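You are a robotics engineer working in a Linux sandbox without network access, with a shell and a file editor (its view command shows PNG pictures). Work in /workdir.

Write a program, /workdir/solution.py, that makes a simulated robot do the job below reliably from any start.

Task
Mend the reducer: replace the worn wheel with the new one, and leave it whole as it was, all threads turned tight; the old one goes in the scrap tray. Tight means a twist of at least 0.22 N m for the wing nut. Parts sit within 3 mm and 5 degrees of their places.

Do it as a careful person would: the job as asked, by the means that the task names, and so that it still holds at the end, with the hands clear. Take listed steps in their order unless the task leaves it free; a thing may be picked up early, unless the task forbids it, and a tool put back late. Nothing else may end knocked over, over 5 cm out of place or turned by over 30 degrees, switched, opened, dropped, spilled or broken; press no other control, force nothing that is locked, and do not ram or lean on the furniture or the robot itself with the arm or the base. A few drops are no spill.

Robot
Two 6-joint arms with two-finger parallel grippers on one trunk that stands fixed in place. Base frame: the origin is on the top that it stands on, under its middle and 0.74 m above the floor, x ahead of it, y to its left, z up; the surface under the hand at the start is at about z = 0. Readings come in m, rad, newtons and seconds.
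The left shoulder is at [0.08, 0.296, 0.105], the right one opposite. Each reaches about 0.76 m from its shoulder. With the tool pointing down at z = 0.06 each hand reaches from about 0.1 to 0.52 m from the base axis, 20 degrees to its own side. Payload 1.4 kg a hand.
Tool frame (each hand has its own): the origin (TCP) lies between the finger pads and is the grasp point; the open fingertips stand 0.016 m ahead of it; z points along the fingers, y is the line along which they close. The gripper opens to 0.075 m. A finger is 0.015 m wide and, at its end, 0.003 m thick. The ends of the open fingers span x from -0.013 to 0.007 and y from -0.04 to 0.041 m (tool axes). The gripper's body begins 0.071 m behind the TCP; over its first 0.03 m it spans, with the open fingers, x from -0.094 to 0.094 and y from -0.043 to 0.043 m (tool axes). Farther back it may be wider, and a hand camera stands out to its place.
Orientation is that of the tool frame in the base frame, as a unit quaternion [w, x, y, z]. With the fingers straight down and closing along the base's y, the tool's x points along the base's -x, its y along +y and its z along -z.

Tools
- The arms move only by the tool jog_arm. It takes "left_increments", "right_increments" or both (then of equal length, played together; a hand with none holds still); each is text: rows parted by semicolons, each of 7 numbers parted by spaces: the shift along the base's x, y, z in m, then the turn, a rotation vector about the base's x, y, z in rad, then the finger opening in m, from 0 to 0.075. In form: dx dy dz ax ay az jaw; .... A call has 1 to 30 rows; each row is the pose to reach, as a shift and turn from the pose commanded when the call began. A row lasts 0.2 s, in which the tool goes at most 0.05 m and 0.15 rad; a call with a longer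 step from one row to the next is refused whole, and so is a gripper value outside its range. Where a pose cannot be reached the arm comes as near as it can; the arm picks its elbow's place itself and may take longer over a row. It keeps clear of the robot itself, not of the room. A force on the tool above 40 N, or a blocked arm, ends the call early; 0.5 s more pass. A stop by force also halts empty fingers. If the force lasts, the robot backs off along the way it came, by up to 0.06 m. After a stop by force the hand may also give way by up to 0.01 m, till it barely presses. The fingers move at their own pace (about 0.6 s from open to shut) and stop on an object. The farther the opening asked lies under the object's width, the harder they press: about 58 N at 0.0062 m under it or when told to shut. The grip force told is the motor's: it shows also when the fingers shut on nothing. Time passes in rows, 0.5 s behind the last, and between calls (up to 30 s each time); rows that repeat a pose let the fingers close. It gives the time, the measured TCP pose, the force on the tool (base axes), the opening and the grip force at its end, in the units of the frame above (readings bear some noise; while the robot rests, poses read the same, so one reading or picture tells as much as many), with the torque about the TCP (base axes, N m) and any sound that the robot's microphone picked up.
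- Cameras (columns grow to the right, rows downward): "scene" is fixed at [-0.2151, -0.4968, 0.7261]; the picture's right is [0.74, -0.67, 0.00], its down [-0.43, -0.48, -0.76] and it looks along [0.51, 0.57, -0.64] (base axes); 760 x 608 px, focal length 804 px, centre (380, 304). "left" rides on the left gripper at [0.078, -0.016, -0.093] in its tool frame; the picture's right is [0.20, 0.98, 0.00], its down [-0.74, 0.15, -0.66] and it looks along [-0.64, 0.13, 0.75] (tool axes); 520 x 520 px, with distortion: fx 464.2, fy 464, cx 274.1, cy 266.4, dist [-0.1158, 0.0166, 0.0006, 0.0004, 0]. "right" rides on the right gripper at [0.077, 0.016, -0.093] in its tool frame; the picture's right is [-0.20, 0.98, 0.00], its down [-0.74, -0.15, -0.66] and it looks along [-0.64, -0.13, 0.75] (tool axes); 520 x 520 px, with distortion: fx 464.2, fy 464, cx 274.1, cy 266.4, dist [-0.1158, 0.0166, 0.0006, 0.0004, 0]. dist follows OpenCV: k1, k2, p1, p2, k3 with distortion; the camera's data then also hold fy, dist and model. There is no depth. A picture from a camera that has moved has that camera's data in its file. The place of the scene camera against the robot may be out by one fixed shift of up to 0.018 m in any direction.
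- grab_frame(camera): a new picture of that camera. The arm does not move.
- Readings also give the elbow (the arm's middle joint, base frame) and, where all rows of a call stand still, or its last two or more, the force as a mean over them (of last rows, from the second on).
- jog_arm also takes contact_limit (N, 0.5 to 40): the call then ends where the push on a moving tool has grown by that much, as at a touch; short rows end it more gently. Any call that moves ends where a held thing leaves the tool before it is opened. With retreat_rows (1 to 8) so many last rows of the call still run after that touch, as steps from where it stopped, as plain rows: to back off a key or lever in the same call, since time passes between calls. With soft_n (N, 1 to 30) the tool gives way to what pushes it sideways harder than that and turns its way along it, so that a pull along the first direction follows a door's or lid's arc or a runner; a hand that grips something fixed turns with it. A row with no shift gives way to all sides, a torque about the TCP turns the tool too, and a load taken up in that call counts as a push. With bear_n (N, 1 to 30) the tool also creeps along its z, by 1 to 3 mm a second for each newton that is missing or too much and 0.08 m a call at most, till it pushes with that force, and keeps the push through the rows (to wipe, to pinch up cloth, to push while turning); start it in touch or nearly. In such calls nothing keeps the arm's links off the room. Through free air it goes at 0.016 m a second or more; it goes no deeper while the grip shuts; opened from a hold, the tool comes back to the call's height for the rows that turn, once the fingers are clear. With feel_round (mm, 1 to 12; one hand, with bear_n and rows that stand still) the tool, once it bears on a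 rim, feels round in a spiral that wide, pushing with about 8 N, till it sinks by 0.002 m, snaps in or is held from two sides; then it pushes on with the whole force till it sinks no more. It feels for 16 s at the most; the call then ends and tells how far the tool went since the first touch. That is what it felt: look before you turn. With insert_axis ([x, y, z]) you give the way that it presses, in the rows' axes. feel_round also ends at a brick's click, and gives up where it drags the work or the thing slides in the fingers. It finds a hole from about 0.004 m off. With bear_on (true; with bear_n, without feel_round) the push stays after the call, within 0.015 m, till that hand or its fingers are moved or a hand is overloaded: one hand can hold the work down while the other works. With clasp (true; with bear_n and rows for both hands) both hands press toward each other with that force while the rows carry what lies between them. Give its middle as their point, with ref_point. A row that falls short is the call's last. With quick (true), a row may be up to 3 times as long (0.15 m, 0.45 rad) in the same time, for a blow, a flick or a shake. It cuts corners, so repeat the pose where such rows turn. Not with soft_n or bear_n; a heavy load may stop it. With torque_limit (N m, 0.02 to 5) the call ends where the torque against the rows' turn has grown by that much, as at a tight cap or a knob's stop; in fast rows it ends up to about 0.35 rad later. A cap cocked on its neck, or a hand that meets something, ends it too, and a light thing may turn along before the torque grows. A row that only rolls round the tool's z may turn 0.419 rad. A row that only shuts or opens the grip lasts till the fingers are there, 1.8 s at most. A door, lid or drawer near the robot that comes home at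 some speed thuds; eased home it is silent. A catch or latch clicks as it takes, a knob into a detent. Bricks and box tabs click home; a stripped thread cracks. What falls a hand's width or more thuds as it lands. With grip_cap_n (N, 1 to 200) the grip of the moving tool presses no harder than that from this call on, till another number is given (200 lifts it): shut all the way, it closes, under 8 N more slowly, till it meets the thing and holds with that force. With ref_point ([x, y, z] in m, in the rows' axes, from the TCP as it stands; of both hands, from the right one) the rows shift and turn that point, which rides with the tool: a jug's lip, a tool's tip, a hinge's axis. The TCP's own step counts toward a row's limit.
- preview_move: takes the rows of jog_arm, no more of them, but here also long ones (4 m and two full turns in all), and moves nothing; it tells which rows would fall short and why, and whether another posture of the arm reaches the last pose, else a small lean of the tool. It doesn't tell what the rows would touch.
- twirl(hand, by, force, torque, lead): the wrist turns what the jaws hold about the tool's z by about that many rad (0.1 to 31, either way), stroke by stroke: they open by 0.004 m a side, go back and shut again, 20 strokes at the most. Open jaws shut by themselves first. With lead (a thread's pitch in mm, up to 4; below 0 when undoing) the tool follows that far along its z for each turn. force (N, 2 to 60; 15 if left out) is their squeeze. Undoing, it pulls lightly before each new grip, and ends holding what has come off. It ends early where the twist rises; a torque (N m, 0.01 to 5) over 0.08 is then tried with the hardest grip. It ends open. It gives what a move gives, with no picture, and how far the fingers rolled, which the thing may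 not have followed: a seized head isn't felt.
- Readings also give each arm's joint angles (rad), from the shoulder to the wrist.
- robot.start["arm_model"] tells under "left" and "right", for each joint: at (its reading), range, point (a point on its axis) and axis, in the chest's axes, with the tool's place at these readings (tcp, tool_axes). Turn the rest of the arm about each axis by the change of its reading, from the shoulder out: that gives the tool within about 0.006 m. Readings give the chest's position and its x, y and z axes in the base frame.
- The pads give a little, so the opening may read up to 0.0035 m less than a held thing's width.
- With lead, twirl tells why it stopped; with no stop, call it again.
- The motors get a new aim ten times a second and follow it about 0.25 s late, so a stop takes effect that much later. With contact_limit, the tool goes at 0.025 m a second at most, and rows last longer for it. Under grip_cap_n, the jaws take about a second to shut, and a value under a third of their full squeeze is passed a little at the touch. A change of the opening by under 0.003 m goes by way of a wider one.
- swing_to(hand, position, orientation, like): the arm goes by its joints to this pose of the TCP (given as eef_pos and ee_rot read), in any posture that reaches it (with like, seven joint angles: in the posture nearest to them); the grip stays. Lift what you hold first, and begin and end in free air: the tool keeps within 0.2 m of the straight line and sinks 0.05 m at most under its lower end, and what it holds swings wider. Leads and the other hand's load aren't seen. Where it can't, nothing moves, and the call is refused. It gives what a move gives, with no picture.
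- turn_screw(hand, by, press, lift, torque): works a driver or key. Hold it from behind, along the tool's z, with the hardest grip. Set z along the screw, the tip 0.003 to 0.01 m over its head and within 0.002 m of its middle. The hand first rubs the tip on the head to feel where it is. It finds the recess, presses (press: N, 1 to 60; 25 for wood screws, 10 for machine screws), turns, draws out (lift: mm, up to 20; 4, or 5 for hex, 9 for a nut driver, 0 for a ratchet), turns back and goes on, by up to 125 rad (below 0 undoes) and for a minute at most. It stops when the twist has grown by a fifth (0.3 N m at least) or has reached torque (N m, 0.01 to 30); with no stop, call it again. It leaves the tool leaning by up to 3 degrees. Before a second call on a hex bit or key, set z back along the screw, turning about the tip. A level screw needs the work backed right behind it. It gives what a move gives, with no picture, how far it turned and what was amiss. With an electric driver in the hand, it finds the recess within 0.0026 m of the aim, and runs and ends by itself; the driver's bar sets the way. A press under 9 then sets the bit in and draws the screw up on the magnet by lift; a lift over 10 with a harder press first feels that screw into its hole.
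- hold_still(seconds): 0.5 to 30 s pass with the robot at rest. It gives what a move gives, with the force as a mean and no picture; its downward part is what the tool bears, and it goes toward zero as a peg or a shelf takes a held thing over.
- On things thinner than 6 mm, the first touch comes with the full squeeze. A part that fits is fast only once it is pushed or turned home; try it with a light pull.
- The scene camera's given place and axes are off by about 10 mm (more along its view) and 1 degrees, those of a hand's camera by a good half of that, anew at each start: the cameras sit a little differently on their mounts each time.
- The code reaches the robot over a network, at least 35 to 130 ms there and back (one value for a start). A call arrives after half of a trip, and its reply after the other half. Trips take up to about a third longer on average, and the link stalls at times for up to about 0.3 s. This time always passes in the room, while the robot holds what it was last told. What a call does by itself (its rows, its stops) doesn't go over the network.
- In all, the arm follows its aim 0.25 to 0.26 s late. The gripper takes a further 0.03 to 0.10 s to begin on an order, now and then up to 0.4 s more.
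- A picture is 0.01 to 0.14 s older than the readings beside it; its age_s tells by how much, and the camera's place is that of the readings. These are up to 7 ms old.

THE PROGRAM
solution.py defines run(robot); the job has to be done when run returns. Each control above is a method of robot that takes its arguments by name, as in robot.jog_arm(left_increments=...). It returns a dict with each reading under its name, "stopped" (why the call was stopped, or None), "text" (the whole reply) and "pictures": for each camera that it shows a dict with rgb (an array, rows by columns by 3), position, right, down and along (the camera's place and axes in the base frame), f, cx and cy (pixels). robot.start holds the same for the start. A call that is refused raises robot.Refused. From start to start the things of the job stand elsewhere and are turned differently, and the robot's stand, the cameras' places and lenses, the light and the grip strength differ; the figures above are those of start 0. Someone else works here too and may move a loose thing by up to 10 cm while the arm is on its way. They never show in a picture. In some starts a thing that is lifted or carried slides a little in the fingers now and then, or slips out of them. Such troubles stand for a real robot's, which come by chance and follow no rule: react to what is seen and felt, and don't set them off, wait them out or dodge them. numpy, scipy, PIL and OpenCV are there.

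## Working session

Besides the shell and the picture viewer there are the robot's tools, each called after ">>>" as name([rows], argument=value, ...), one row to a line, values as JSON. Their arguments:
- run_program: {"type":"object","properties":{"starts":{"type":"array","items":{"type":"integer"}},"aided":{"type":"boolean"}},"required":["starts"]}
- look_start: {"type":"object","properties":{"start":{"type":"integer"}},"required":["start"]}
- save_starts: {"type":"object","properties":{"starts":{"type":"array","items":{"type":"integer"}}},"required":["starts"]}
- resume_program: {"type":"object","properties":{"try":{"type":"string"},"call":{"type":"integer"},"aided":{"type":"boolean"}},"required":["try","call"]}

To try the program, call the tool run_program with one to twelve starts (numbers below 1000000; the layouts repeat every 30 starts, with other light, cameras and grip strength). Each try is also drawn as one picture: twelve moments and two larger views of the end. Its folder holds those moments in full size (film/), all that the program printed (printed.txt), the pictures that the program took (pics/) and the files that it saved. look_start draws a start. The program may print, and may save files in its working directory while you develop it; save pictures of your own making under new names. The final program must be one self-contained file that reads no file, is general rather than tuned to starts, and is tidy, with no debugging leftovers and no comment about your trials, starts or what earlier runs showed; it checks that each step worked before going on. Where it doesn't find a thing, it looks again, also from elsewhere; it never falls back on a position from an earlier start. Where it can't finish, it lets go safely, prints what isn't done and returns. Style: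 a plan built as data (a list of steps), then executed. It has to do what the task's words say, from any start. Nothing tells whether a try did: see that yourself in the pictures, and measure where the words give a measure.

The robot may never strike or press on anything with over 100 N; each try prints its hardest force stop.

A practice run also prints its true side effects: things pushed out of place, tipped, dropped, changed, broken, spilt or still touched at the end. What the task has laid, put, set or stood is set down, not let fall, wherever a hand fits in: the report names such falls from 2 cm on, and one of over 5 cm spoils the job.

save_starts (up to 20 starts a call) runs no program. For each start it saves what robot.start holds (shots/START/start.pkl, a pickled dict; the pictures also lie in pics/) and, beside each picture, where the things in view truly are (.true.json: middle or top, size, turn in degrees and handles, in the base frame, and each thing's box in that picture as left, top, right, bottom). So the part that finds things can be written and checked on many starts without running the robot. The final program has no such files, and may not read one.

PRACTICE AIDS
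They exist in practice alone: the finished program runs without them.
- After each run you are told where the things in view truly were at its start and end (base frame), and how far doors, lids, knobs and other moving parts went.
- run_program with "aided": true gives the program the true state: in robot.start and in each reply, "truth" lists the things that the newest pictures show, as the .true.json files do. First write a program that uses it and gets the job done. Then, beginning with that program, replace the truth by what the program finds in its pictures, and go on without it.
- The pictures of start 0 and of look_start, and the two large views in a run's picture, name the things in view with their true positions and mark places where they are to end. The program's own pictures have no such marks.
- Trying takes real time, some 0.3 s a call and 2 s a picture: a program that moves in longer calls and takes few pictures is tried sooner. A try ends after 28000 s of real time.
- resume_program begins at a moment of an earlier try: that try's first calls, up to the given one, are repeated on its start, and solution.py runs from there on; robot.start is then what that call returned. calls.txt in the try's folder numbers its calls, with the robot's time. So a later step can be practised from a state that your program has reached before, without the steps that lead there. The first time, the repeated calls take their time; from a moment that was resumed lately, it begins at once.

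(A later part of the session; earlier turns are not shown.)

```bash
cd /workdir && cat src/h_job.py src/i_run.py
```

```text
# ---------------------------------------------------------------- handling the parts

ROCKING = DEG * np.array([1.2, -1.2, 2.5, -2.5, 4.5, -4.5])
TIGHT = 0.55            # N m as read, of which the wrist's own friction makes about 0.1
WINDUP = 2.0            # N m per radian at most, once a nut bears on the cover

Leg = namedtuple("Leg", "cost grip goal carrier")


class Fitter(Bench):
    """Takes, carries, fits and screws the parts.  While a nut is gripped, `wrist` is the
    hand's yaw, which ranges over a half turn from `stroke`.  `home` is where the reducer stood,
    if it had to be moved."""

    stroke = wrist = home = None

    # choosing grips and ways

    def strain(self, arm, part, T, carrier):
        """For each of YAWS, how awkward it is for an arm to hold a part that stands at T."""
        strain, postures = np.full(len(YAWS), np.inf), {}
        mounted = carrier is self.reducer
        if mounted and arm is not self.main:
            return strain
        heights = self.table.heights([self.bulk, *self.besides(part)], 6)
        for k, yaw in enumerate(YAWS):
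            grip = part.grip_pose(T, yaw)
            q, points = arm.joints_for(grip), apply(grip, hand_points(part.opening + 8))
            if q is None or abs(q[5]) > arm.chain.range[5, 1] - 0.15:
                continue
            if arm.joints_for(raised(grip, part.peg + 3 - T[2, 3] if mounted else 32)) is None:
                continue
            squeeze = 0 if mounted else max(0, 6 - self.clearance(points, heights))
            if squeeze < 10:
                strain[k], postures[k] = q[5] ** 2 + 0.4 * squeeze + 5 * np.sum(np.abs(wrap(part.failed - yaw)) < 0.3), q
        order = sorted(postures, key=lambda k: postures[k][5])
        if order and arm is self.arm:
            order = order[len(order) // 2:] + order[len(order) // 2::-1]
            above = arm.joints_for(arm.leaning(hand_pose(*T[:2, 3], 130, YAWS[order[0]])))
            approach = [] if above is None else [(arm.q + above) / 2, above]
            for row in arm.barred(approach + [postures[k] for k in order], part.opening + 8):
                if row >= len(approach):
                    strain[order[row - len(approach)]] = np.inf
        return strain + 2 * (np.isinf(np.roll(strain, 1)) | np.isinf(np.roll(strain, -1)))

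    def easiest(self, part, start, goals, carrier, before, after):
        """The easiest leg from a pose to one of the goals, given the strains at both ends."""
        def along(strain, T):
            return strain[np.round((yaw_of(T) + part.grips) / YAWS[1]).astype(int) % len(YAWS)]
        costs = np.array([along(before, start) + along(after, goal) for goal in goals])
        goal, grip = np.unravel_index(np.argmin(costs), costs.shape)
        return Leg(costs[goal, grip], part.grips[grip], goals[goal], carrier)

    def free_places(self, part, arms):
        return self.table.free_places(part.radius, self.besides(part), arms, self.reducer.at[:2, 3])

    def next_leg(self, part, goals, carrier):
        """How the arm in use brings a part to one of the goals, or else to a place on the table
        from which it can be brought there.  Without goals, any free place will do."""
        arm = self.arm
        here = self.strain(arm, part, part.at, part.carrier)
        ends = {other: self.strain(other, part, goals[0], carrier) for other in self.arms} if goals else {arm: None}
        if goals and (leg := self.easiest(part, part.at, goals, carrier, here, ends[arm])).cost < np.inf:
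            return leg
        for other in sorted(ends, key=lambda other: other is not arm):
            if np.isinf(here).all() or goals and np.isinf(ends[other]).all():
                continue
            for place in self.free_places(part, {arm, other}):
                down, up = (self.strain(one, part, place, None) if goals or one is arm else None for one in (arm, other))
                legs = [self.easiest(part, part.at, [turned(place, yaw)], None, here, down) for yaw in YAWS]
                costs = [leg.cost + (self.easiest(part, leg.goal, goals, carrier, up, ends[other]).cost if goals else 0)
                         for leg in legs]
                if min(costs) < np.inf:
                    return legs[np.argmin(costs)]
        return None

    # taking

    def check_mounted(self, part):
        if not self.inspect(part):
            raise Trouble(f"the {part.name} is not to be seen in the reducer")

    def grasp(self, part, grip):
        """Shut the fingers on a part, with the hand at yaw `grip` against it."""
        def target(above):
            return raised(part.grip_pose(part.at, yaw_of(part.at) + grip), above)
        arm, mounted = self.arm, part.carrier is self.reducer
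        part.failed.append(yaw_of(target(0)))
        self.travel(target(max(part.peg - part.at[2, 3] - 10, 25) if mounted else 25),
                    part.opening + (0 if mounted else 8), within=2)
        for above in (12, 0):
            shot = self.arm.snap()
            if mounted:
                self.align(shot)
            elif not self.follow(shot, part):
                raise Trouble(f"the {part.name} is not where it was")
            arm.go(target(above), pace=8, within=1.2 if above else 0.7)
        arm.go(part.width - 6.5, free=False)
        if abs(arm.width - part.width) > 2.5:
            raise Trouble(f"the fingers missed the {part.name}")
        part.failed.clear()

    def check_hold(self, shot):
        """Measure how the held part sits in the fingers; it may have slid down or tipped."""
        def merit(fit):
            return fit.score - 0.04 * abs((inv(pads) @ fit.at @ inv(part.at) @ pads)[0, 3])
        arm, part = self.arm, self.held
        axes, pads = arm.at[:3, :3], arm.at @ pose([0, 0, 8])
        guesses = [pads @ pose([0, 0, slid], rot([0, tipped * DEG, 0])) @ inv(pads) @ part.at
                   for slid in (-3, 0, 3, 6, 9) for tipped in range(-20, 21, 5)]
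        snug = refined(shot, part.shape, part.at, (), (0.7, 0.7, 0.7, 0.5, 0.7, 1.5), axes)
        loose = max((refined(shot, part.shape, T, (), (1.2, 1, 2, 1.5, 4, 3), axes, (6, 4, 3, 3, 2, 2))
                     for T in likely_poses(shot, part.shape, guesses, (), 24, 5)), key=merit)
        fit = loose if merit(loose) > merit(snug) + 0.06 else snug
        if fit.score < 0.4 or abs(arm.width - part.width) > 2.5:
            raise Trouble(f"the {part.name} has slipped")
        part.put(fit.at, arm)

    def carrying(self, T):
        """The tool's pose that brings the held part to T."""
        return T @ inv(self.held.local)

    def feed(self, T, slack, floor=-np.inf):
        """Slide the held part along its peg to T, rocking it if it catches.
        Tells whether it came within `slack` of there, or of the height `floor` that stops it."""
        def arrived():
            return abs(self.held.at[2, 3] - max(T[2, 3], floor)) < slack
        self.arm.go(self.carrying(T), pace=4, free=False)
        for start, end in zip(np.r_[0, ROCKING], ROCKING):
            if arrived():
                break
            turns = np.linspace(start, end, int(abs(end - start) / (0.5 * DEG)) + 2)[1:]
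            self.arm.go(*[self.carrying(turned(T, turn)) for turn in turns], free=False)
        return arrived()

    def draw_off(self):
        """Lift the held part straight off its peg."""
        part = self.held
        base = upright(*(self.reducer.at @ part.seat)[:2, 3], 0, yaw_of(part.at))
        first = min(part.at[2, 3] + 8, part.peg + 3)
        for z in np.linspace(first, part.peg + 3, int((part.peg + 3 - first) / 12) + 2):
            if not self.feed(raised(base, z), 5):
                raise Trouble(f"the {part.name} does not come off")

    def take(self, part, grip):
        arm, mounted = self.arm, part.carrier is self.reducer
        self.grasp(part, grip)
        gripped = inv(self.reducer.at) @ arm.at
        self.put(part, part.at, arm)
        part.local[1, 3], arm.load = 0, part.weight * UP
        if mounted:
            self.draw_off()
        else:
            arm.go(raised(arm.at, 12), pace=5, free=False)
        shot = self.arm.snap()
        self.check_hold(shot)
        if mounted and part is self.worn:
            keyway = yaw_of(gripped @ part.local) + keyway_turn(shot, part.at)
            self.new.seat = upright(*part.seat[:3, 3], keyway)

    # putting

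    def release(self, part):
        """Ease the pressure, open the fingers and lift them clear of a part."""
        self.arm.load = np.zeros(3)
        self.arm.go(part.opening, free=False)
        self.arm.go(self.arm.leaning(raised(self.arm.at, 28)), pace=8)

    def let_go(self, carrier):
        part = self.held
        self.put(part, level(part.at), carrier)
        self.release(part)

    def set_down(self, goal, carrier):
        """Stand the held part on the table or in the tray."""
        arm, part = self.arm, self.held
        if carrier:
            if not self.see(carrier):
                raise Trouble(f"the {carrier.name} is not where it was")
            goal = pose(carrier.at[:3, 3] + 4 * UP, goal[:3, :3])
        self.travel(self.carrying(raised(goal, 12)), within=2.5)
        self.check_hold(self.arm.snap())
        for depth in (3, 6, 9, 12):
            arm.go(arm.leaning(self.carrying(raised(goal, -depth))), pace=4, free=False)
            if part.at[2, 3] > goal[2, 3] - depth + 2.3:
                break
        if abs(part.at[2, 3] - goal[2, 3]) > 8:
            raise Trouble(f"the {part.name} finds no footing")
        self.let_go(carrier)
        if not self.follow(self.arm.snap(), part) and not self.see(part):
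            raise Trouble(f"the {part.name} does not stand where it was put")

    def slide_on(self, goal):
        """Thread the held part on its peg and lower it as far as it goes."""
        def target(z, shift=(0, 0)):
            return self.reducer.at @ upright(*part.seat[:2, 3] + shift, z, yaw)
        arm, part, yaw = self.arm, self.held, yaw_of(inv(self.reducer.at) @ goal)
        self.travel(self.carrying(target(part.peg + 16)))
        for shift in ((0, 0), (0.9, 0.5), (-0.9, 0.5), (0, -1)):
            for within in (1.0, 0.5):
                shot = self.arm.snap()
                self.check_hold(shot)
                if lean_of(pose(R=DOWN) @ part.local) > 7 * DEG:
                    raise Trouble(f"the {part.name} has tipped in the fingers")
                self.align(shot)
                arm.go(self.carrying(target(part.peg + 3, shift)), within=within)
            heights = np.linspace(part.peg - 5, part.rest - 4, int((part.peg - part.rest - 2) / 7) + 2)
            if (all(self.feed(target(z), 4.2) for z in heights[:-1])
                    and self.feed(target(heights[-1]), 1.5, part.rest)):
                self.let_go(self.reducer)
                shot = self.arm.snap()
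                self.align(shot)
                if not self.on_peg(shot, part):
                    self.check_mounted(part)
                return
            self.draw_off()
        raise Trouble(f"the {part.name} does not go on")

    def move(self, part, goals=(), carrier=None):
        """Make one leg of a part's way to one of the goals."""
        self.locate(part, self.arm_for(goals[0], self.main) if goals else None)
        leg = self.next_leg(part, goals, carrier)
        other = next(arm for arm in self.arms if arm is not self.arm)
        if not leg and other.distance(part.at) < REACH + 30 and part.carrier is not self.reducer:
            self.use(other)
            leg = self.see(part) and self.next_leg(part, goals, carrier)
        if not leg:
            raise Trouble(f"no arm can move the {part.name}")
        if not leg.carrier and not self.vacant(leg.goal, part.radius):
            raise Trouble(f"the place for the {part.name} is taken")
        self.take(part, leg.grip)
        if leg.carrier is self.reducer:
            self.slide_on(leg.goal)
        else:
            self.set_down(leg.goal, leg.carrier)

    # screwing

    def stroke_for(self, nut):
        """The hand's least yaw in the easiest half turn that it can give a nut; None if it has no room."""
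        strain = self.strain(self.main, nut, self.reducer.at @ nut.seat, self.reducer)
        totals = sum(np.roll(strain, -k) for k in range(len(YAWS) // 2 + 1))
        return YAWS[np.argmin(totals)] if np.isfinite(totals).any() else None

    def grip_nut(self, nut):
        self.check_mounted(nut)
        self.stroke = self.stroke_for(nut)
        if self.stroke is None:
            raise Trouble(f"the hand has no room to turn the {nut.name}")
        self.wrist = self.stroke + (yaw_of(nut.at) - self.stroke) % np.pi
        self.grasp(nut, self.wrist - yaw_of(nut.at))

    def spin(self, nut, angle, press=0.0):
        """Turn a gripped nut counterclockwise by `angle`, with a new grip after each half turn."""
        def arc(turn, rise=0.0, sink=0.0):
            shares = np.linspace(0, 1, int(abs(turn) / 0.4) + 2)[1:]
            poses = [nut.grip_pose(raised(nut.at, s * rise - sink), self.wrist + s * turn) for s in shares]
            self.wrist += turn
            return poses

        def room():
            return np.clip(angle, self.stroke - self.wrist, self.stroke + np.pi - self.wrist)
        while abs(angle) > 0.02:
            regrip = [nut.opening, *arc(-np.sign(angle) * np.pi), nut.width - 6.5] if abs(room()) < 0.01 else []
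            turn = room()
            rise = np.clip(nut.local[2, 3] + PITCH * turn / (2 * np.pi), nut.seat[2, 3], nut.rest) - nut.local[2, 3]
            self.arm.go(*regrip, *arc(turn, rise, press), quick=True, free=False)
            nut.put(turned(raised(nut.at, rise), turn), self.reducer)
            angle -= turn
            if abs(self.arm.width - nut.width) > 3:
                raise Trouble(f"the fingers lost the {nut.name}")

    # sliding the reducer

    def roomier_place(self):
        """The nearest clear place for the reducer at which both nuts are farther from the arm's foot."""
        def nearest_nut(shift):
            return min(self.main.distance(pose(shift) @ nut.at) for nut in self.nuts)
        room = self.table.room(self.table.heights([trunk(), self.tray, self.new], 0) == 0)
        corners = apply(self.reducer.at, np.vstack(self.reducer.shape.bodies))
        shifts = [shift for shift in box(range(-90, 91, 5), range(-90, 91, 5), [0])
                  if nearest_nut(shift) > max(148, nearest_nut(0 * UP) + 8)]
        return self.reducer.at[:3, 3] + min(
            shifts, key=lambda shift: norm(shift) - 2 * min(25, room[self.table.cells(corners + shift)].min()))

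    def slide_reducer(self, place, slack):
        """Slide the closed reducer to within `slack` of a place, by the boss of its cover
        and bearing a part of its weight."""
        arm, reducer, cover = self.main, self.reducer, self.cover
        for _ in range(4):
            self.check_mounted(cover)
            way = place - reducer.at[:3, 3]
            if norm(way) < slack:
                return
            strain = sum(self.strain(arm, cover, pose(share * way) @ cover.at, reducer) for share in (0, 1))
            self.grasp(cover, self.easiest(cover, cover.at, [cover.at], reducer, strain, strain).grip)
            grip, stood, aim, moved, going = arm.at, reducer.at, np.zeros(3), np.zeros(3), True
            arm.load = 12 * UP + 14 * unit(way)
            while going and moved @ unit(way) < norm(way) + 2.5 and norm(aim - moved) < 30:
                left = way + 4 * unit(way) - moved
                aim += unit(left) * min(norm(left), 10)
                going = arm.go(pose(aim) @ grip, pace=3, free=False)
                moved = gap(arm.at, grip)[:3] * [1, 1, 0]
                reducer.put(pose(moved - 3 * unit(way)) @ stood)
            arm.load = np.zeros(3)
            arm.go(reducer.at @ inv(stood) @ grip, pace=8, free=False)
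            self.release(cover)
            if not going:
                cover.failed.append(yaw_of(grip))
        raise Trouble("the reducer does not slide")

    # the steps

    def make_room(self):
        """If the hand would meet its own arm in turning a nut, slide the reducer outward."""
        for _ in range(3):
            self.check_mounted(self.cover)
            if all(self.stroke_for(nut) is not None for nut in self.nuts):
                return
            self.home = self.reducer.at[:3, 3] if self.home is None else self.home
            self.slide_reducer(self.roomier_place(), 4)

    def slide_back(self):
        if self.home is not None:
            self.slide_reducer(self.home, 12)

    def lay_aside(self, part):
        if part.carrier is self.reducer:
            self.move(part)
        else:
            self.locate(part)

    def unscrew(self, nut):
        if nut.carrier is self.reducer:
            self.grip_nut(nut)
            turns = (nut.rest - nut.local[2, 3]) / PITCH + 0.6
            for _ in range(2):
                self.spin(nut, np.pi * turns)
                self.align(self.arm.snap())
            self.release(nut)
        self.lay_aside(nut)

    def scrap(self, part):
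        self.locate(self.tray)
        for _ in range(3):
            self.move(part, [turned(raised(self.tray.at, 4), yaw) for yaw in YAWS], self.tray)
            if part.carrier is self.tray and np.all(np.abs(part.local[:2, 3]) < (28, 43)):
                return
        raise Trouble(f"the {part.name} is not in the tray")

    def fit(self, part):
        for _ in range(4):
            turns = YAWS if part in self.nuts else [0]
            self.move(part, [turned(self.reducer.at @ part.seat, turn) for turn in turns], self.reducer)
            if self.seated(part):
                return
        raise Trouble(f"the {part.name} is not in its seat")

    def screw_tight(self, nut):
        """Run a nut down till it is nearly home, then turn on by small steps till it is tight."""
        self.grip_nut(nut)
        for _ in range(6):
            turns = (nut.local[2, 3] - nut.seat[2, 3]) / PITCH - 0.6
            if turns < 0.4:
                break
            self.spin(nut, -2 * np.pi * min(turns, 2), 1.5 * (nut.local[2, 3] > nut.rest - 1))
            counted, shot = nut.local, self.arm.snap()
            self.align(shot)
            if not self.on_peg(shot, nut) or nut.local[2, 3] < counted[2, 3] + 1:
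                nut.local = counted
        else:
            raise Trouble(f"the {nut.name} does not take the thread")
        most = 0
        for _ in range(70):
            self.spin(nut, -max((TIGHT - most) / WINDUP, 0.08))
            most = max(most, self.arm.twist)
            if most >= TIGHT:
                break
        self.release(nut)
        self.check_mounted(nut)
        if most < TIGHT or nut.local[2, 3] > nut.seat[2, 3] + 1.5:
            raise Trouble(f"the {nut.name} is not tight")

    def recover(self):
        """After a mishap: put down what is still held, and get the hand clear."""
        arm, part = self.arm, self.held
        if part:
            peg = self.reducer.at @ part.seat
            threaded = norm(part.at[:2, 3] - peg[:2, 3]) < 5 and part.at[2, 3] < part.peg - 2
            if abs(arm.width - part.width) > 4:
                near = norm(part.at[:2, 3] - peg[:2, 3]) < 15
                self.put(part, level(part.at), self.reducer if near else None)
            elif threaded:
                for z in np.arange(part.at[2, 3] - 4, part.rest - 8, -6):
                    if not self.feed(upright(*peg[:2, 3], z, yaw_of(part.at)), 4.2, part.rest):
                        break
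                self.let_go(self.reducer)
            else:
                self.set_down(self.nearest_rest(part), None)
        if arm:
            arm.load = np.zeros(3)
            arm.go(min(max(arm.jaw, arm.width + 8), 75), free=False)
            self.travel(hand_pose(*arm.at[:2, 3], max(arm.at[2, 3], 115), yaw_of(arm.at)))

    def give_up(self):
        self.recover()
        if self.arm:
            self.withdraw()

    def nearest_rest(self, part):
        """A free place at which the hand can put down the part that it holds."""
        for place in self.free_places(part, [self.arm]):
            strain = self.strain(self.arm, part, place, None)
            if np.isfinite(strain).any():
                return turned(place, YAWS[np.argmin(strain)] + yaw_of(part.at) - yaw_of(self.arm.at))
        raise Trouble(f"there is no room for the {part.name}")


# ---------------------------------------------------------------- the job

def make_plan(fitter):
    """The steps: what each is called, what does it, and to what."""
    first, second = fitter.nuts
    return [
        ("find the reducer", fitter.find_reducer),
        ("map the table", fitter.map_table),
        ("find the new wheel", fitter.locate, fitter.new),
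        ("find the scrap tray", fitter.locate, fitter.tray),
        ("make room to turn the wing nuts", fitter.make_room),
        ("take off the first wing nut", fitter.unscrew, first),
        ("take off the second wing nut", fitter.unscrew, second),
        ("take off the cover", fitter.lay_aside, fitter.cover),
        ("take off the spacer", fitter.lay_aside, fitter.spacer),
        ("put the worn wheel in the scrap tray", fitter.scrap, fitter.worn),
        ("fit the new wheel", fitter.fit, fitter.new),
        ("fit the spacer", fitter.fit, fitter.spacer),
        ("fit the cover", fitter.fit, fitter.cover),
        ("put on the first wing nut", fitter.fit, first),
        ("tighten the first wing nut", fitter.screw_tight, first),
        ("put on the second wing nut", fitter.fit, second),
        ("tighten the second wing nut", fitter.screw_tight, second),
        ("leave the reducer where it stood", fitter.slide_back),
        ("take the hand away", fitter.withdraw),
    ]


def attempt(fitter, name, action, *things):
    """Do a step, and after a mishap try it again; tells whether it got done."""
    for mishaps in range(5):
        try:
            if mishaps:
                fitter.recover()
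            action(*things)
            return True
        except (Trouble, fitter.robot.Refused) as trouble:
            print(f"{name}: {trouble}")
    return False


def run(robot):
    fitter = Fitter(robot)
    plan = make_plan(fitter)
    for index, step in enumerate(plan):
        if not attempt(fitter, *step):
            attempt(fitter, "let go", fitter.give_up)
            print("Not done: " + "; ".join(name for name, *_ in plan[index:]))
            return
    print("The reducer is mended.")
```

```bash
cd /workdir && cat dev/fall.py; echo ------; cat dev/t_fall.py; echo ------; cat dev/drop.py; echo ------; cat dev/harness.py; echo -----; cat dev/ck.py dev/ed.py; ls runs | tail -15; tail -30 solution.py
```

```text
def attitudes(step, period, most=np.pi):
    """Turns that cover, `step` apart, all ways in which a thing may lie that leans by `most` at most."""
    for lean in np.linspace(0, most, round(most / step) + 1):
        for side in np.linspace(0, 2 * np.pi, round(2 * np.pi * np.sin(lean) / step) + 1, endpoint=False):
            for spin in np.linspace(0, period, max(1, round(period / step)), endpoint=False):
                yield rot(lean * np.r_[heading(side), 0]) @ rz(spin)


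def jointly(shots, shape, T, others, spread, reaches):
    middle = pose(apply(T, shape.edges[:, :3].mean(0)))
    hiding = [[(o.shape, inv(s.camera) @ o.at) for o in others if norm(o.at[:2, 3] - T[:2, 3]) < 120] for s in shots]
    def placed(x):
        return middle @ nudged(np.eye(4), x) @ inv(middle) @ T
    fit = Fit(lambda x: [(s, shape, inv(s.camera) @ placed(x), h) for s, h in zip(shots, hiding)], np.multiply(spread, [1, 1, 1, DEG, DEG, DEG]), reaches)
    fit.at = placed(fit.x)
    return fit


def blob(shot, part, others):
    """Some pixels of the largest patch of a part's colour."""
    clear = shot.clear.copy()
    for other in others:
        if other.colour == part.colour:
            for body in other.shape.bodies:
                shot.cover(apply(inv(shot.camera) @ other.at, body), 12)
    mask = cv2.morphologyEx(shot.mask(part.colour), cv2.MORPH_OPEN, disc(3))
    shot.clear = clear
    _, labels, stats, _ = cv2.connectedComponentsWithStats(mask)
    if len(stats) < 2:
        return np.zeros((0, 2))
    pixels = np.argwhere(labels == 1 + np.argmax(stats[1:, 4]))[:, ::-1].astype(float)
    return pixels[::len(pixels) // 150 + 1]


def enclosed(pixels, outline):
    """The share of the pixels that lie within an outline."""
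    if len(outline) < 3 or not len(pixels):
        return 0.0
    ways = heading(np.arange(16) * np.pi / 8)
    return np.mean(np.all(pixels @ ways < (outline @ ways).max(0) + 2, 1))


def any_pose(shots, part, shape, others):
    def merit(fit):
        return (fit.score - 0.2) * fit.count * np.mean([enclosed(p, s.pixels(apply(fit.at, shape.edges[:, :3]))) for s, p in zip(shots, patches)]) ** 2
    points = np.vstack(shape.bodies)
    middle = (points.min(0) + points.max(0)) / 2
    turns = list(attitudes(1.3 / np.sqrt(part.radius) + 0.03, part.period, 65 * DEG if part.name == 'cover' else np.pi))
    fits, patches = [], [blob(shot, part, others) for shot in shots]
    for shot, patch in zip(shots, patches):
        if not len(patch):
            continue
        guesses = [inv(shot.camera) @ pose(shot.on_level(patch.mean(0), z)[0], R) @ pose(-middle)
                   for R in turns for z in (-np.min((points - middle) @ R[2]), 75)]
        outlines = [traced(shot, shape, G)[1:] for G in guesses]
        found = slide(shot, outlines, part.radius + 10)
        found.sort(key=lambda f: -f[0] * enclosed(patch, outlines[f[1]][0] + f[2]) ** 2)
        for _, k, shift in found[:10]:
            T = shot.camera @ swung(shot, guesses[k], middle, shift)
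            T = jointly([shot], shape, T, others, (10, 10, 10, 10, 10, 10), (8, 6, 4, 3, 2)).at
            fits.append(jointly(shots, shape, T, others, (10, 10, 10, 10, 10, 10), (12, 8, 6, 4, 3, 2, 2)))
    for _ in range(2):
        best = max(fits, key=merit)
        for turn in np.r_[np.eye(3), -np.eye(3)] * [0.17, 0.17, 0.08]:
            fits.append(jointly(shots, shape, best.at @ pose(middle, rot(turn)) @ pose(-middle), others, (10, 10, 10, 10, 10, 10), (10, 8, 6, 4, 3, 2, 2)))
    return sorted(fits, key=lambda f: -merit(f))
------
exec(open('/workdir/dev/ck.py').read())
import time,re
exec(open('/workdir/dev/fall.py').read())
TN={'cover':'side cover'}
cases=[]
for d in sorted(glob.glob('runs/031_*')):
    for m in re.finditer(r'^([a-z ]+) d \d+ .* call (\d+)',open(d+'/printed.txt').read(),re.M): cases.append((d[5:],m[1],int(m[2])))
sel=eval(sys.argv[1]); ims=[]
for i in sel:
    run,name,n=cases[i]
    job=ck(run,max(k for k in (int(f.split('_')[-1][:-4]) for f in glob.glob(f'runs/{run}/ck_*')) if k<n))
    S=list(shots(run,{n+2,n+4,n+6}).values()); part=next(p for p in job.parts if p.name==name)
    shape=fallen_wheel_shape(1.16,.39) if name[0]=='w' else fallen_wheel_shape(1.89,.95) if name[0]=='n' else cover_shape()
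    others=[t for t in job.besides(part) if t.name not in('worn wheel',)+(('new wheel',) if name=='cover' else ())]
    t0=time.time(); fits=any_pose(S,part,shape,others); fit=fits[0]
    t=next(t for s in S for t in s.truth if t['name']==TN.get(name,name)); sh=next((t for s in S for t in s.truth if t['name']=='keyed shaft'),None)
    off=np.r_[np.array(sh['centre'][:2])*1000-job.reducer.at[:2,3],0] if sh else 0
    c=apply(fit.at,[0,0,16 if 'wheel' in name else 13])
    alt=next((f for f in fits if norm(f.at[:3,2]-fit.at[:3,2])>0.3 or norm(f.at[:3,3]-fit.at[:3,3])>8),fit)
    print(i,run,name,'score %.2f n%d (alt %.2f) tilt %.0f true %d'%(fit.score,fit.count,alt.score,lean_of(fit.at)/DEG,t['tilt']),(c+off-np.array(t['centre'])*1000).round(),'%.0fs'%(time.time()-t0),flush=True)
    s=S[0]; rows,px,nm=traced(s,shape,inv(s.camera)@fit.at)
    if len(px): ims.append(overlay([(s,rows,px,nm,*nearest_edges(s,px,nm,2))],size=330))
sheet(ims,4,sys.argv[2] if len(sys.argv)>2 else 'pics/a.png')
------
DROP={}
_send=Arm.send
def send(s,aims,**k):
    job=JOB[0]; part=job and job.held
    if part and part.name in DROP:
        d,c=DROP[part.name],job.reducer.at[:2,3]; off=s.at[:2,3]-s.read[:2,3]
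        ds=[norm(s.at[:2,3]-c)]+[norm(a[:2,3]+off-c) for a,_ in aims]
        i=next((i for i in range(len(aims)) if (ds[i]-d)*(ds[i+1]-d)<=0),None)
        if i is not None:
            del DROP[part.name]; log('DROP',part.name,d,'row',i,'%.0f %.0f'%(ds[i],ds[i+1]))
            _send(s,aims[:i]+[(a,part.width+14) for a,_ in aims[i:i+2]],**k)
            raise Trouble('test drop')
    return _send(s,aims,**k)
Arm.send=send
def true_of(th):
    return next((t for t in REC[0].truth or [] if t['name']==TN.get(th.name,th.name) and 'centre' in t),None)
------


import pickle, os, time, traceback
np.set_printoptions(precision=1,suppress=True,linewidth=200)
class Rec:
    def __init__(s,robot,n=0): s.r=robot; s.start=robot.start; s.Refused=robot.Refused; s.n=n; s.truth=robot.start.get('truth'); s.t=0; s.last=robot.start
    def __getattr__(s,name):
        if name.startswith('__'): raise AttributeError(name)
        def f(**kw):
            try: r=getattr(s.r,name)(**kw)
            finally: s.n+=1
            if 'truth' in r and name=='grab_frame': s.truth=r['truth']
            if 't' in r: s.t=r['t']; s.last=r
            x=[l for l in r['text'].split('\n') if not l.startswith(('t:','left_','right_','chest','taken','every row')) and 'joints allow' not in l and not l.startswith('stops so far')]
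            if x or r['stopped']: log(f'! {name}:',' / '.join(x)[:300])
            return r
        return f
REC=[None]; K=[0]; FITS=[]; DEPTH=[0]; T0=time.time(); LOG=[None]; JOB=[None]; MOVES=[]
def log(*a):
    if LOG[0] is None: LOG[0]=open('log.txt','a')
    print('[%d %.0fs]'%(REC[0].n,REC[0].t)+' '*DEPTH[0],*a,file=LOG[0],flush=True)
_tr=Trouble.__init__
def tinit(s,*a): _tr(s,*a); log('!!!! TROUBLE',*a)
Trouble.__init__=tinit
def ps(T): return 'None' if T is None else '%s y%.1f l%.1f'%(T[:3,3],yaw_of(T)/DEG,min(lean_of(T),np.pi-lean_of(T))/DEG)
_fit=Fit.__init__
def fit_init(s,sights,*a,**k): _fit(s,sights,*a,**k); s._s=sights; FITS.append(s); del FITS[:-12]
Fit.__init__=fit_init
def draw(fit,name):
    shot,shape,T,others=fit._s(fit.x)[-1]
    rows,px,nm=traced(shot,shape,T,others)
    if not hasattr(shot,'marks'): shot.marks=[]
    if len(px): shot.marks.append((name,px,*nearest_edges(shot,px,nm,2)))
TN={'first wing nut':'wing nut','second wing nut':'wing nut','cover':'side cover','spacer':'steel spacer','reducer':'keyed shaft'}
def tru(th):
    ts=[t for t in REC[0].truth or [] if t['name']==TN.get(th.name,th.name) and 'centre' in t]
    if not ts or th.at is None: return ''
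    t=min(ts,key=lambda t:norm(np.array(t['centre'])*1000-th.at[:3,3]))
    return ' TRUE [%.0f %.0f %.0f] y%s l%s'%(t['centre'][0]*1000,t['centre'][1]*1000,t['foot_top_z'][0]*1000,t['yaw'],t['tilt'])
def watch(cls,name,fits=False,before=False):
    if not hasattr(cls,name): return
    f=getattr(cls,name)
    def g(s,*a,**k):
        th=next((x for x in a if isinstance(x,Thing)),None)
        if name in('check_hold','feed','let_go','set_down','slide_on','draw_off'): th=s.held
        if name in('sight','orient'): th=s.reducer
        if before: log(name,th.name if th else '',*[ps(x) for x in a if isinstance(x,np.ndarray) and x.shape==(4,4)],*['%.2f'%x for x in a if np.isscalar(x)],'...')
        if fits: FITS.clear()
        DEPTH[0]+=1; n0=REC[0].n
        try: r=f(s,*a,**k)
        except Trouble:
            if fits and FITS: draw(max(FITS,key=lambda f:f.score),name); log(name,'failed','/'.join('%.2f'%f.score for f in FITS),tru(th) if th else '')
            raise
        finally: DEPTH[0]-=1
        o=[name,'' if r is None or isinstance(r,(Shot,Fit)) else r if not isinstance(r,Leg) else 'cost %.1f grip %.0f goal %s %s'%(r.cost,r.grip/DEG,ps(r.goal),r.carrier and r.carrier.name)]
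        if fits and FITS:
            b=max(FITS,key=lambda f:f.score); draw(b,name); o.append('sc '+'/'.join('%.2f'%f.score for f in FITS[:6])+' n%d'%b.count)
            if name=='find_mount': o.append(b.x[:3])
        if name=='feed': o.append('to %.1f calls %d'%(a[0][2,3],REC[0].n-n0))
        if name=='spin': o.append('by %.2f M %.2f w %.1f'%(a[1],s.arm.twist,s.arm.width))
        if name in('grasp','travel'): o.append('%s hand %s w %.1f calls %d'%(s.arm.side,ps(s.arm.at),s.arm.width,REC[0].n-n0))
        if name=='check_hold': o.append('local %s rot %s'%(th.local[:3,3],th.local[:2,2]/DEG))
        if name=='calibrate': e=s.arm.errors; o.append('%s err %s %s %s'%(s.arm.side,e[:6]/DEG,e[6:9],e[9:12]/DEG))
        if th is not None: o.append('%s %s%s'%(th.name,ps(th.at),tru(th) if fits else ''))
        log(*o); return r
    setattr(cls,name,g)
for n in('sight','orient','recognise','follow','on_peg'): watch(Bench,n,True)
watch(Arm,'find_mount',True); watch(Fitter,'check_hold',True)
for n in('calibrate','find'): watch(Bench,n,before=True)
watch(Bench,'travel')
for n in('take','set_down','slide_on','recover'): watch(Fitter,n,before=True)
watch(Bench,'vacant'); watch(Fitter,'slide_reducer',before=True)
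for n in('stroke_for','next_leg','grasp','feed','spin','let_go'): watch(Fitter,n)
_drive=Arm.drive
def drive(s,path,**k):
    q0=s.q
    try: return _drive(s,path,**k)
    finally: MOVES.append(dict(n=REC[0].n,side=s.side,q0=q0,path=path[-3:],q=s.q,aim=s.chain.solve(s.aim,s.q),weight=s.load[2],droop=s.droop.copy(),free=s.free,F=REC[0].last.get(s.side+'_force')))
Arm.drive=drive
_snap=Arm.snap
def snap(s,*a,**k):
    shot=_snap(s,*a,**k); shot.n=REC[0].n; shot.mount=s.mount; shot.truth=REC[0].truth; shot.q=s.q; shot.side=s.side; shot.width=s.width
    shot.things={t.name:t.at for t in JOB[0].things}; SHOTS.append(shot); flush(3); return shot
Arm.snap=snap; SHOTS=[]
_init=Shot.__init__
def init(s,p): _init(s,p); s.picture=p
Shot.__init__=init
def flush(keep=0):
    while len(SHOTS)>keep:
        s=SHOTS.pop(0); d={k:v for k,v in s.__dict__.items() if k not in('rgb','responses','clear','picture')}
        d['picture']={**s.picture,'rgb':cv2.imencode('.jpg',np.asarray(s.picture['rgb']),[cv2.IMWRITE_JPEG_QUALITY,95])[1]}; d['clear']=cv2.imencode('.png',s.clear)[1]
        with open('shots.pkl','ab') as f: pickle.dump(d,f)
class P(pickle.Pickler):
    def persistent_id(s,o): return 'robot' if isinstance(o,Rec) else ('cls',o.__name__) if isinstance(o,type) and globals().get(o.__name__) is o and o.__module__==__name__ else None
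class U(pickle.Unpickler):
    def persistent_load(s,i): return REC[0] if i=='robot' else globals()[i[1]]
def save(job,k):
    import gzip
    with gzip.open(f'ck_{REC[0].n}.pkl','wb') as f: P(f).dump((job,k))
def load(run,n):
    import gzip
    REC[0].n=n; return U(gzip.open(f'/workdir/runs/{run}/ck_{n}.pkl','rb')).load()
RESUME=None; UNTIL=99
def main(robot):
    job,k0=load(*RESUME) if RESUME else (Fitter(robot),0); JOB[0]=job
    for k,(name,action,*args) in list(enumerate(make_plan(job)))[k0:UNTIL]:
        save(job,k); log('=====',k,name)
        if 'attempt' in globals():
            if not attempt(job,name,action,*args): print('GAVE UP'); attempt(job,'let go',job.give_up); break
        else: action(*args)
    print('end: call %d, %.0f s (real %.0f)'%(robot.n,robot.t,time.time()-T0))
def run(robot):
    REC[0]=Rec(robot)
    try: main(REC[0])
    except Exception: print(traceback.format_exc()[-900:]); log(traceback.format_exc())
    finally: flush(); pickle.dump(MOVES,open('moves.pkl','wb'))
-----
exec(open('/workdir/dev/lib.py').read())
import gzip
class U(pickle.Unpickler):
    def persistent_load(s,i): return None if i=='robot' else globals()[i[1]]
def ck(run,n): return U(gzip.open(f'/workdir/runs/{run}/ck_{n}.pkl','rb')).load()[0]
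def mapim(job):
    t=job.table; h=t.heights(job.besides(),0)
    im=np.zeros((*h.shape,3),np.uint8); im[t.viewed]=(90,90,90); im[t.bare]=(0,130,0); im[...,2]=np.where(h>0,np.clip(120+h,0,255),im[...,2]); im[...,0]=np.where(t.slope>0,200,im[...,0])
    return cv2.resize(im[::-1,::-1],None,fx=3,fy=3,interpolation=cv2.INTER_NEAREST)
def sub(p,a,b,n=1):
    p='/workdir/'+p; s=open(p).read()
    assert s.count(a)>=1 and (n==0 or s.count(a)==n),(p,s.count(a),a[:60])
    open(p,'w').write(s.replace(a,b))
def between(p,a,b,new):
    p='/workdir/'+p; s=open(p).read(); i=s.index(a); j=s.index(b,i+1) if b else len(s)
    open(p,'w').write(s[:i]+new+s[j:])
A,B,C,D,E,F,G,H,I=['src/'+x for x in 'a_geometry.py b_vision.py c_shapes.py d_chain.py e_arm.py f_things.py g_bench.py h_job.py i_run.py'.split()]
030_start155
030_start156
030_start161
031_start150
031_start151
031_start152
031_start157
031_start158
031_start159
031_start160
031_start162
031_start163
031_start165
031_start166
031_start183
def send(s,aims,**k):
    job=JOB[0]; part=job and job.held
    if part and part.name in DROP:
        d,c=DROP[part.name],job.reducer.at[:2,3]; off=s.at[:2,3]-s.read[:2,3]
        ds=[norm(s.at[:2,3]-c)]+[norm(a[:2,3]+off-c) for a,_ in aims]
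        i=next((i for i in range(len(aims)) if (ds[i]-d)*(ds[i+1]-d)<=0),None)
        if i is not None:
            del DROP[part.name]; log('DROP',part.name,d,'row',i,'%.0f %.0f'%(ds[i],ds[i+1]))
            _send(s,aims[:i]+[(a,part.width+14) for a,_ in aims[i:i+2]],**k)
            raise Trouble('test drop')
    return _send(s,aims,**k)
Arm.send=send
def true_of(th):
    return next((t for t in REC[0].truth or [] if t['name']==TN.get(th.name,th.name) and 'centre' in t),None)
_main=main
def main(robot):
    _main(robot); job=JOB[0]; rng=np.random.default_rng(int(abs(robot.start['left_eef_pos'][0]*1e4+robot.start['right_eef_pos'][1]*1e7)))
    for k,(part,act,d) in enumerate([(job.worn,job.lay_aside,rng.uniform(8,80)),(job.new,job.fit,rng.uniform(10,100)),(job.cover,job.fit,rng.uniform(10,120))]):
        DROP[part.name]=d
        for _ in range(3):
            try: act(part)
            except Trouble: job.recover()
            if part.name not in DROP: break
        save(job,9)
        job.travel(hand_pose(*job.arm.at[:2,3],150,yaw_of(job.arm.at)),75)
        job.view(raised(job.reducer.at,50),0,100); t=true_of(part)
        if not t: robot.grab_frame(camera='scene'); t=true_of(part)
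        if t:
            c=np.array(t['centre'])*1000; print(part.name,'d %.0f'%d,'rel',c-job.reducer.at[:3,3],'tilt',t['tilt'],'call',robot.n)
            for turn in(0,0.8,-0.8): job.view(upright(*c[:2],50),turn,85)
```

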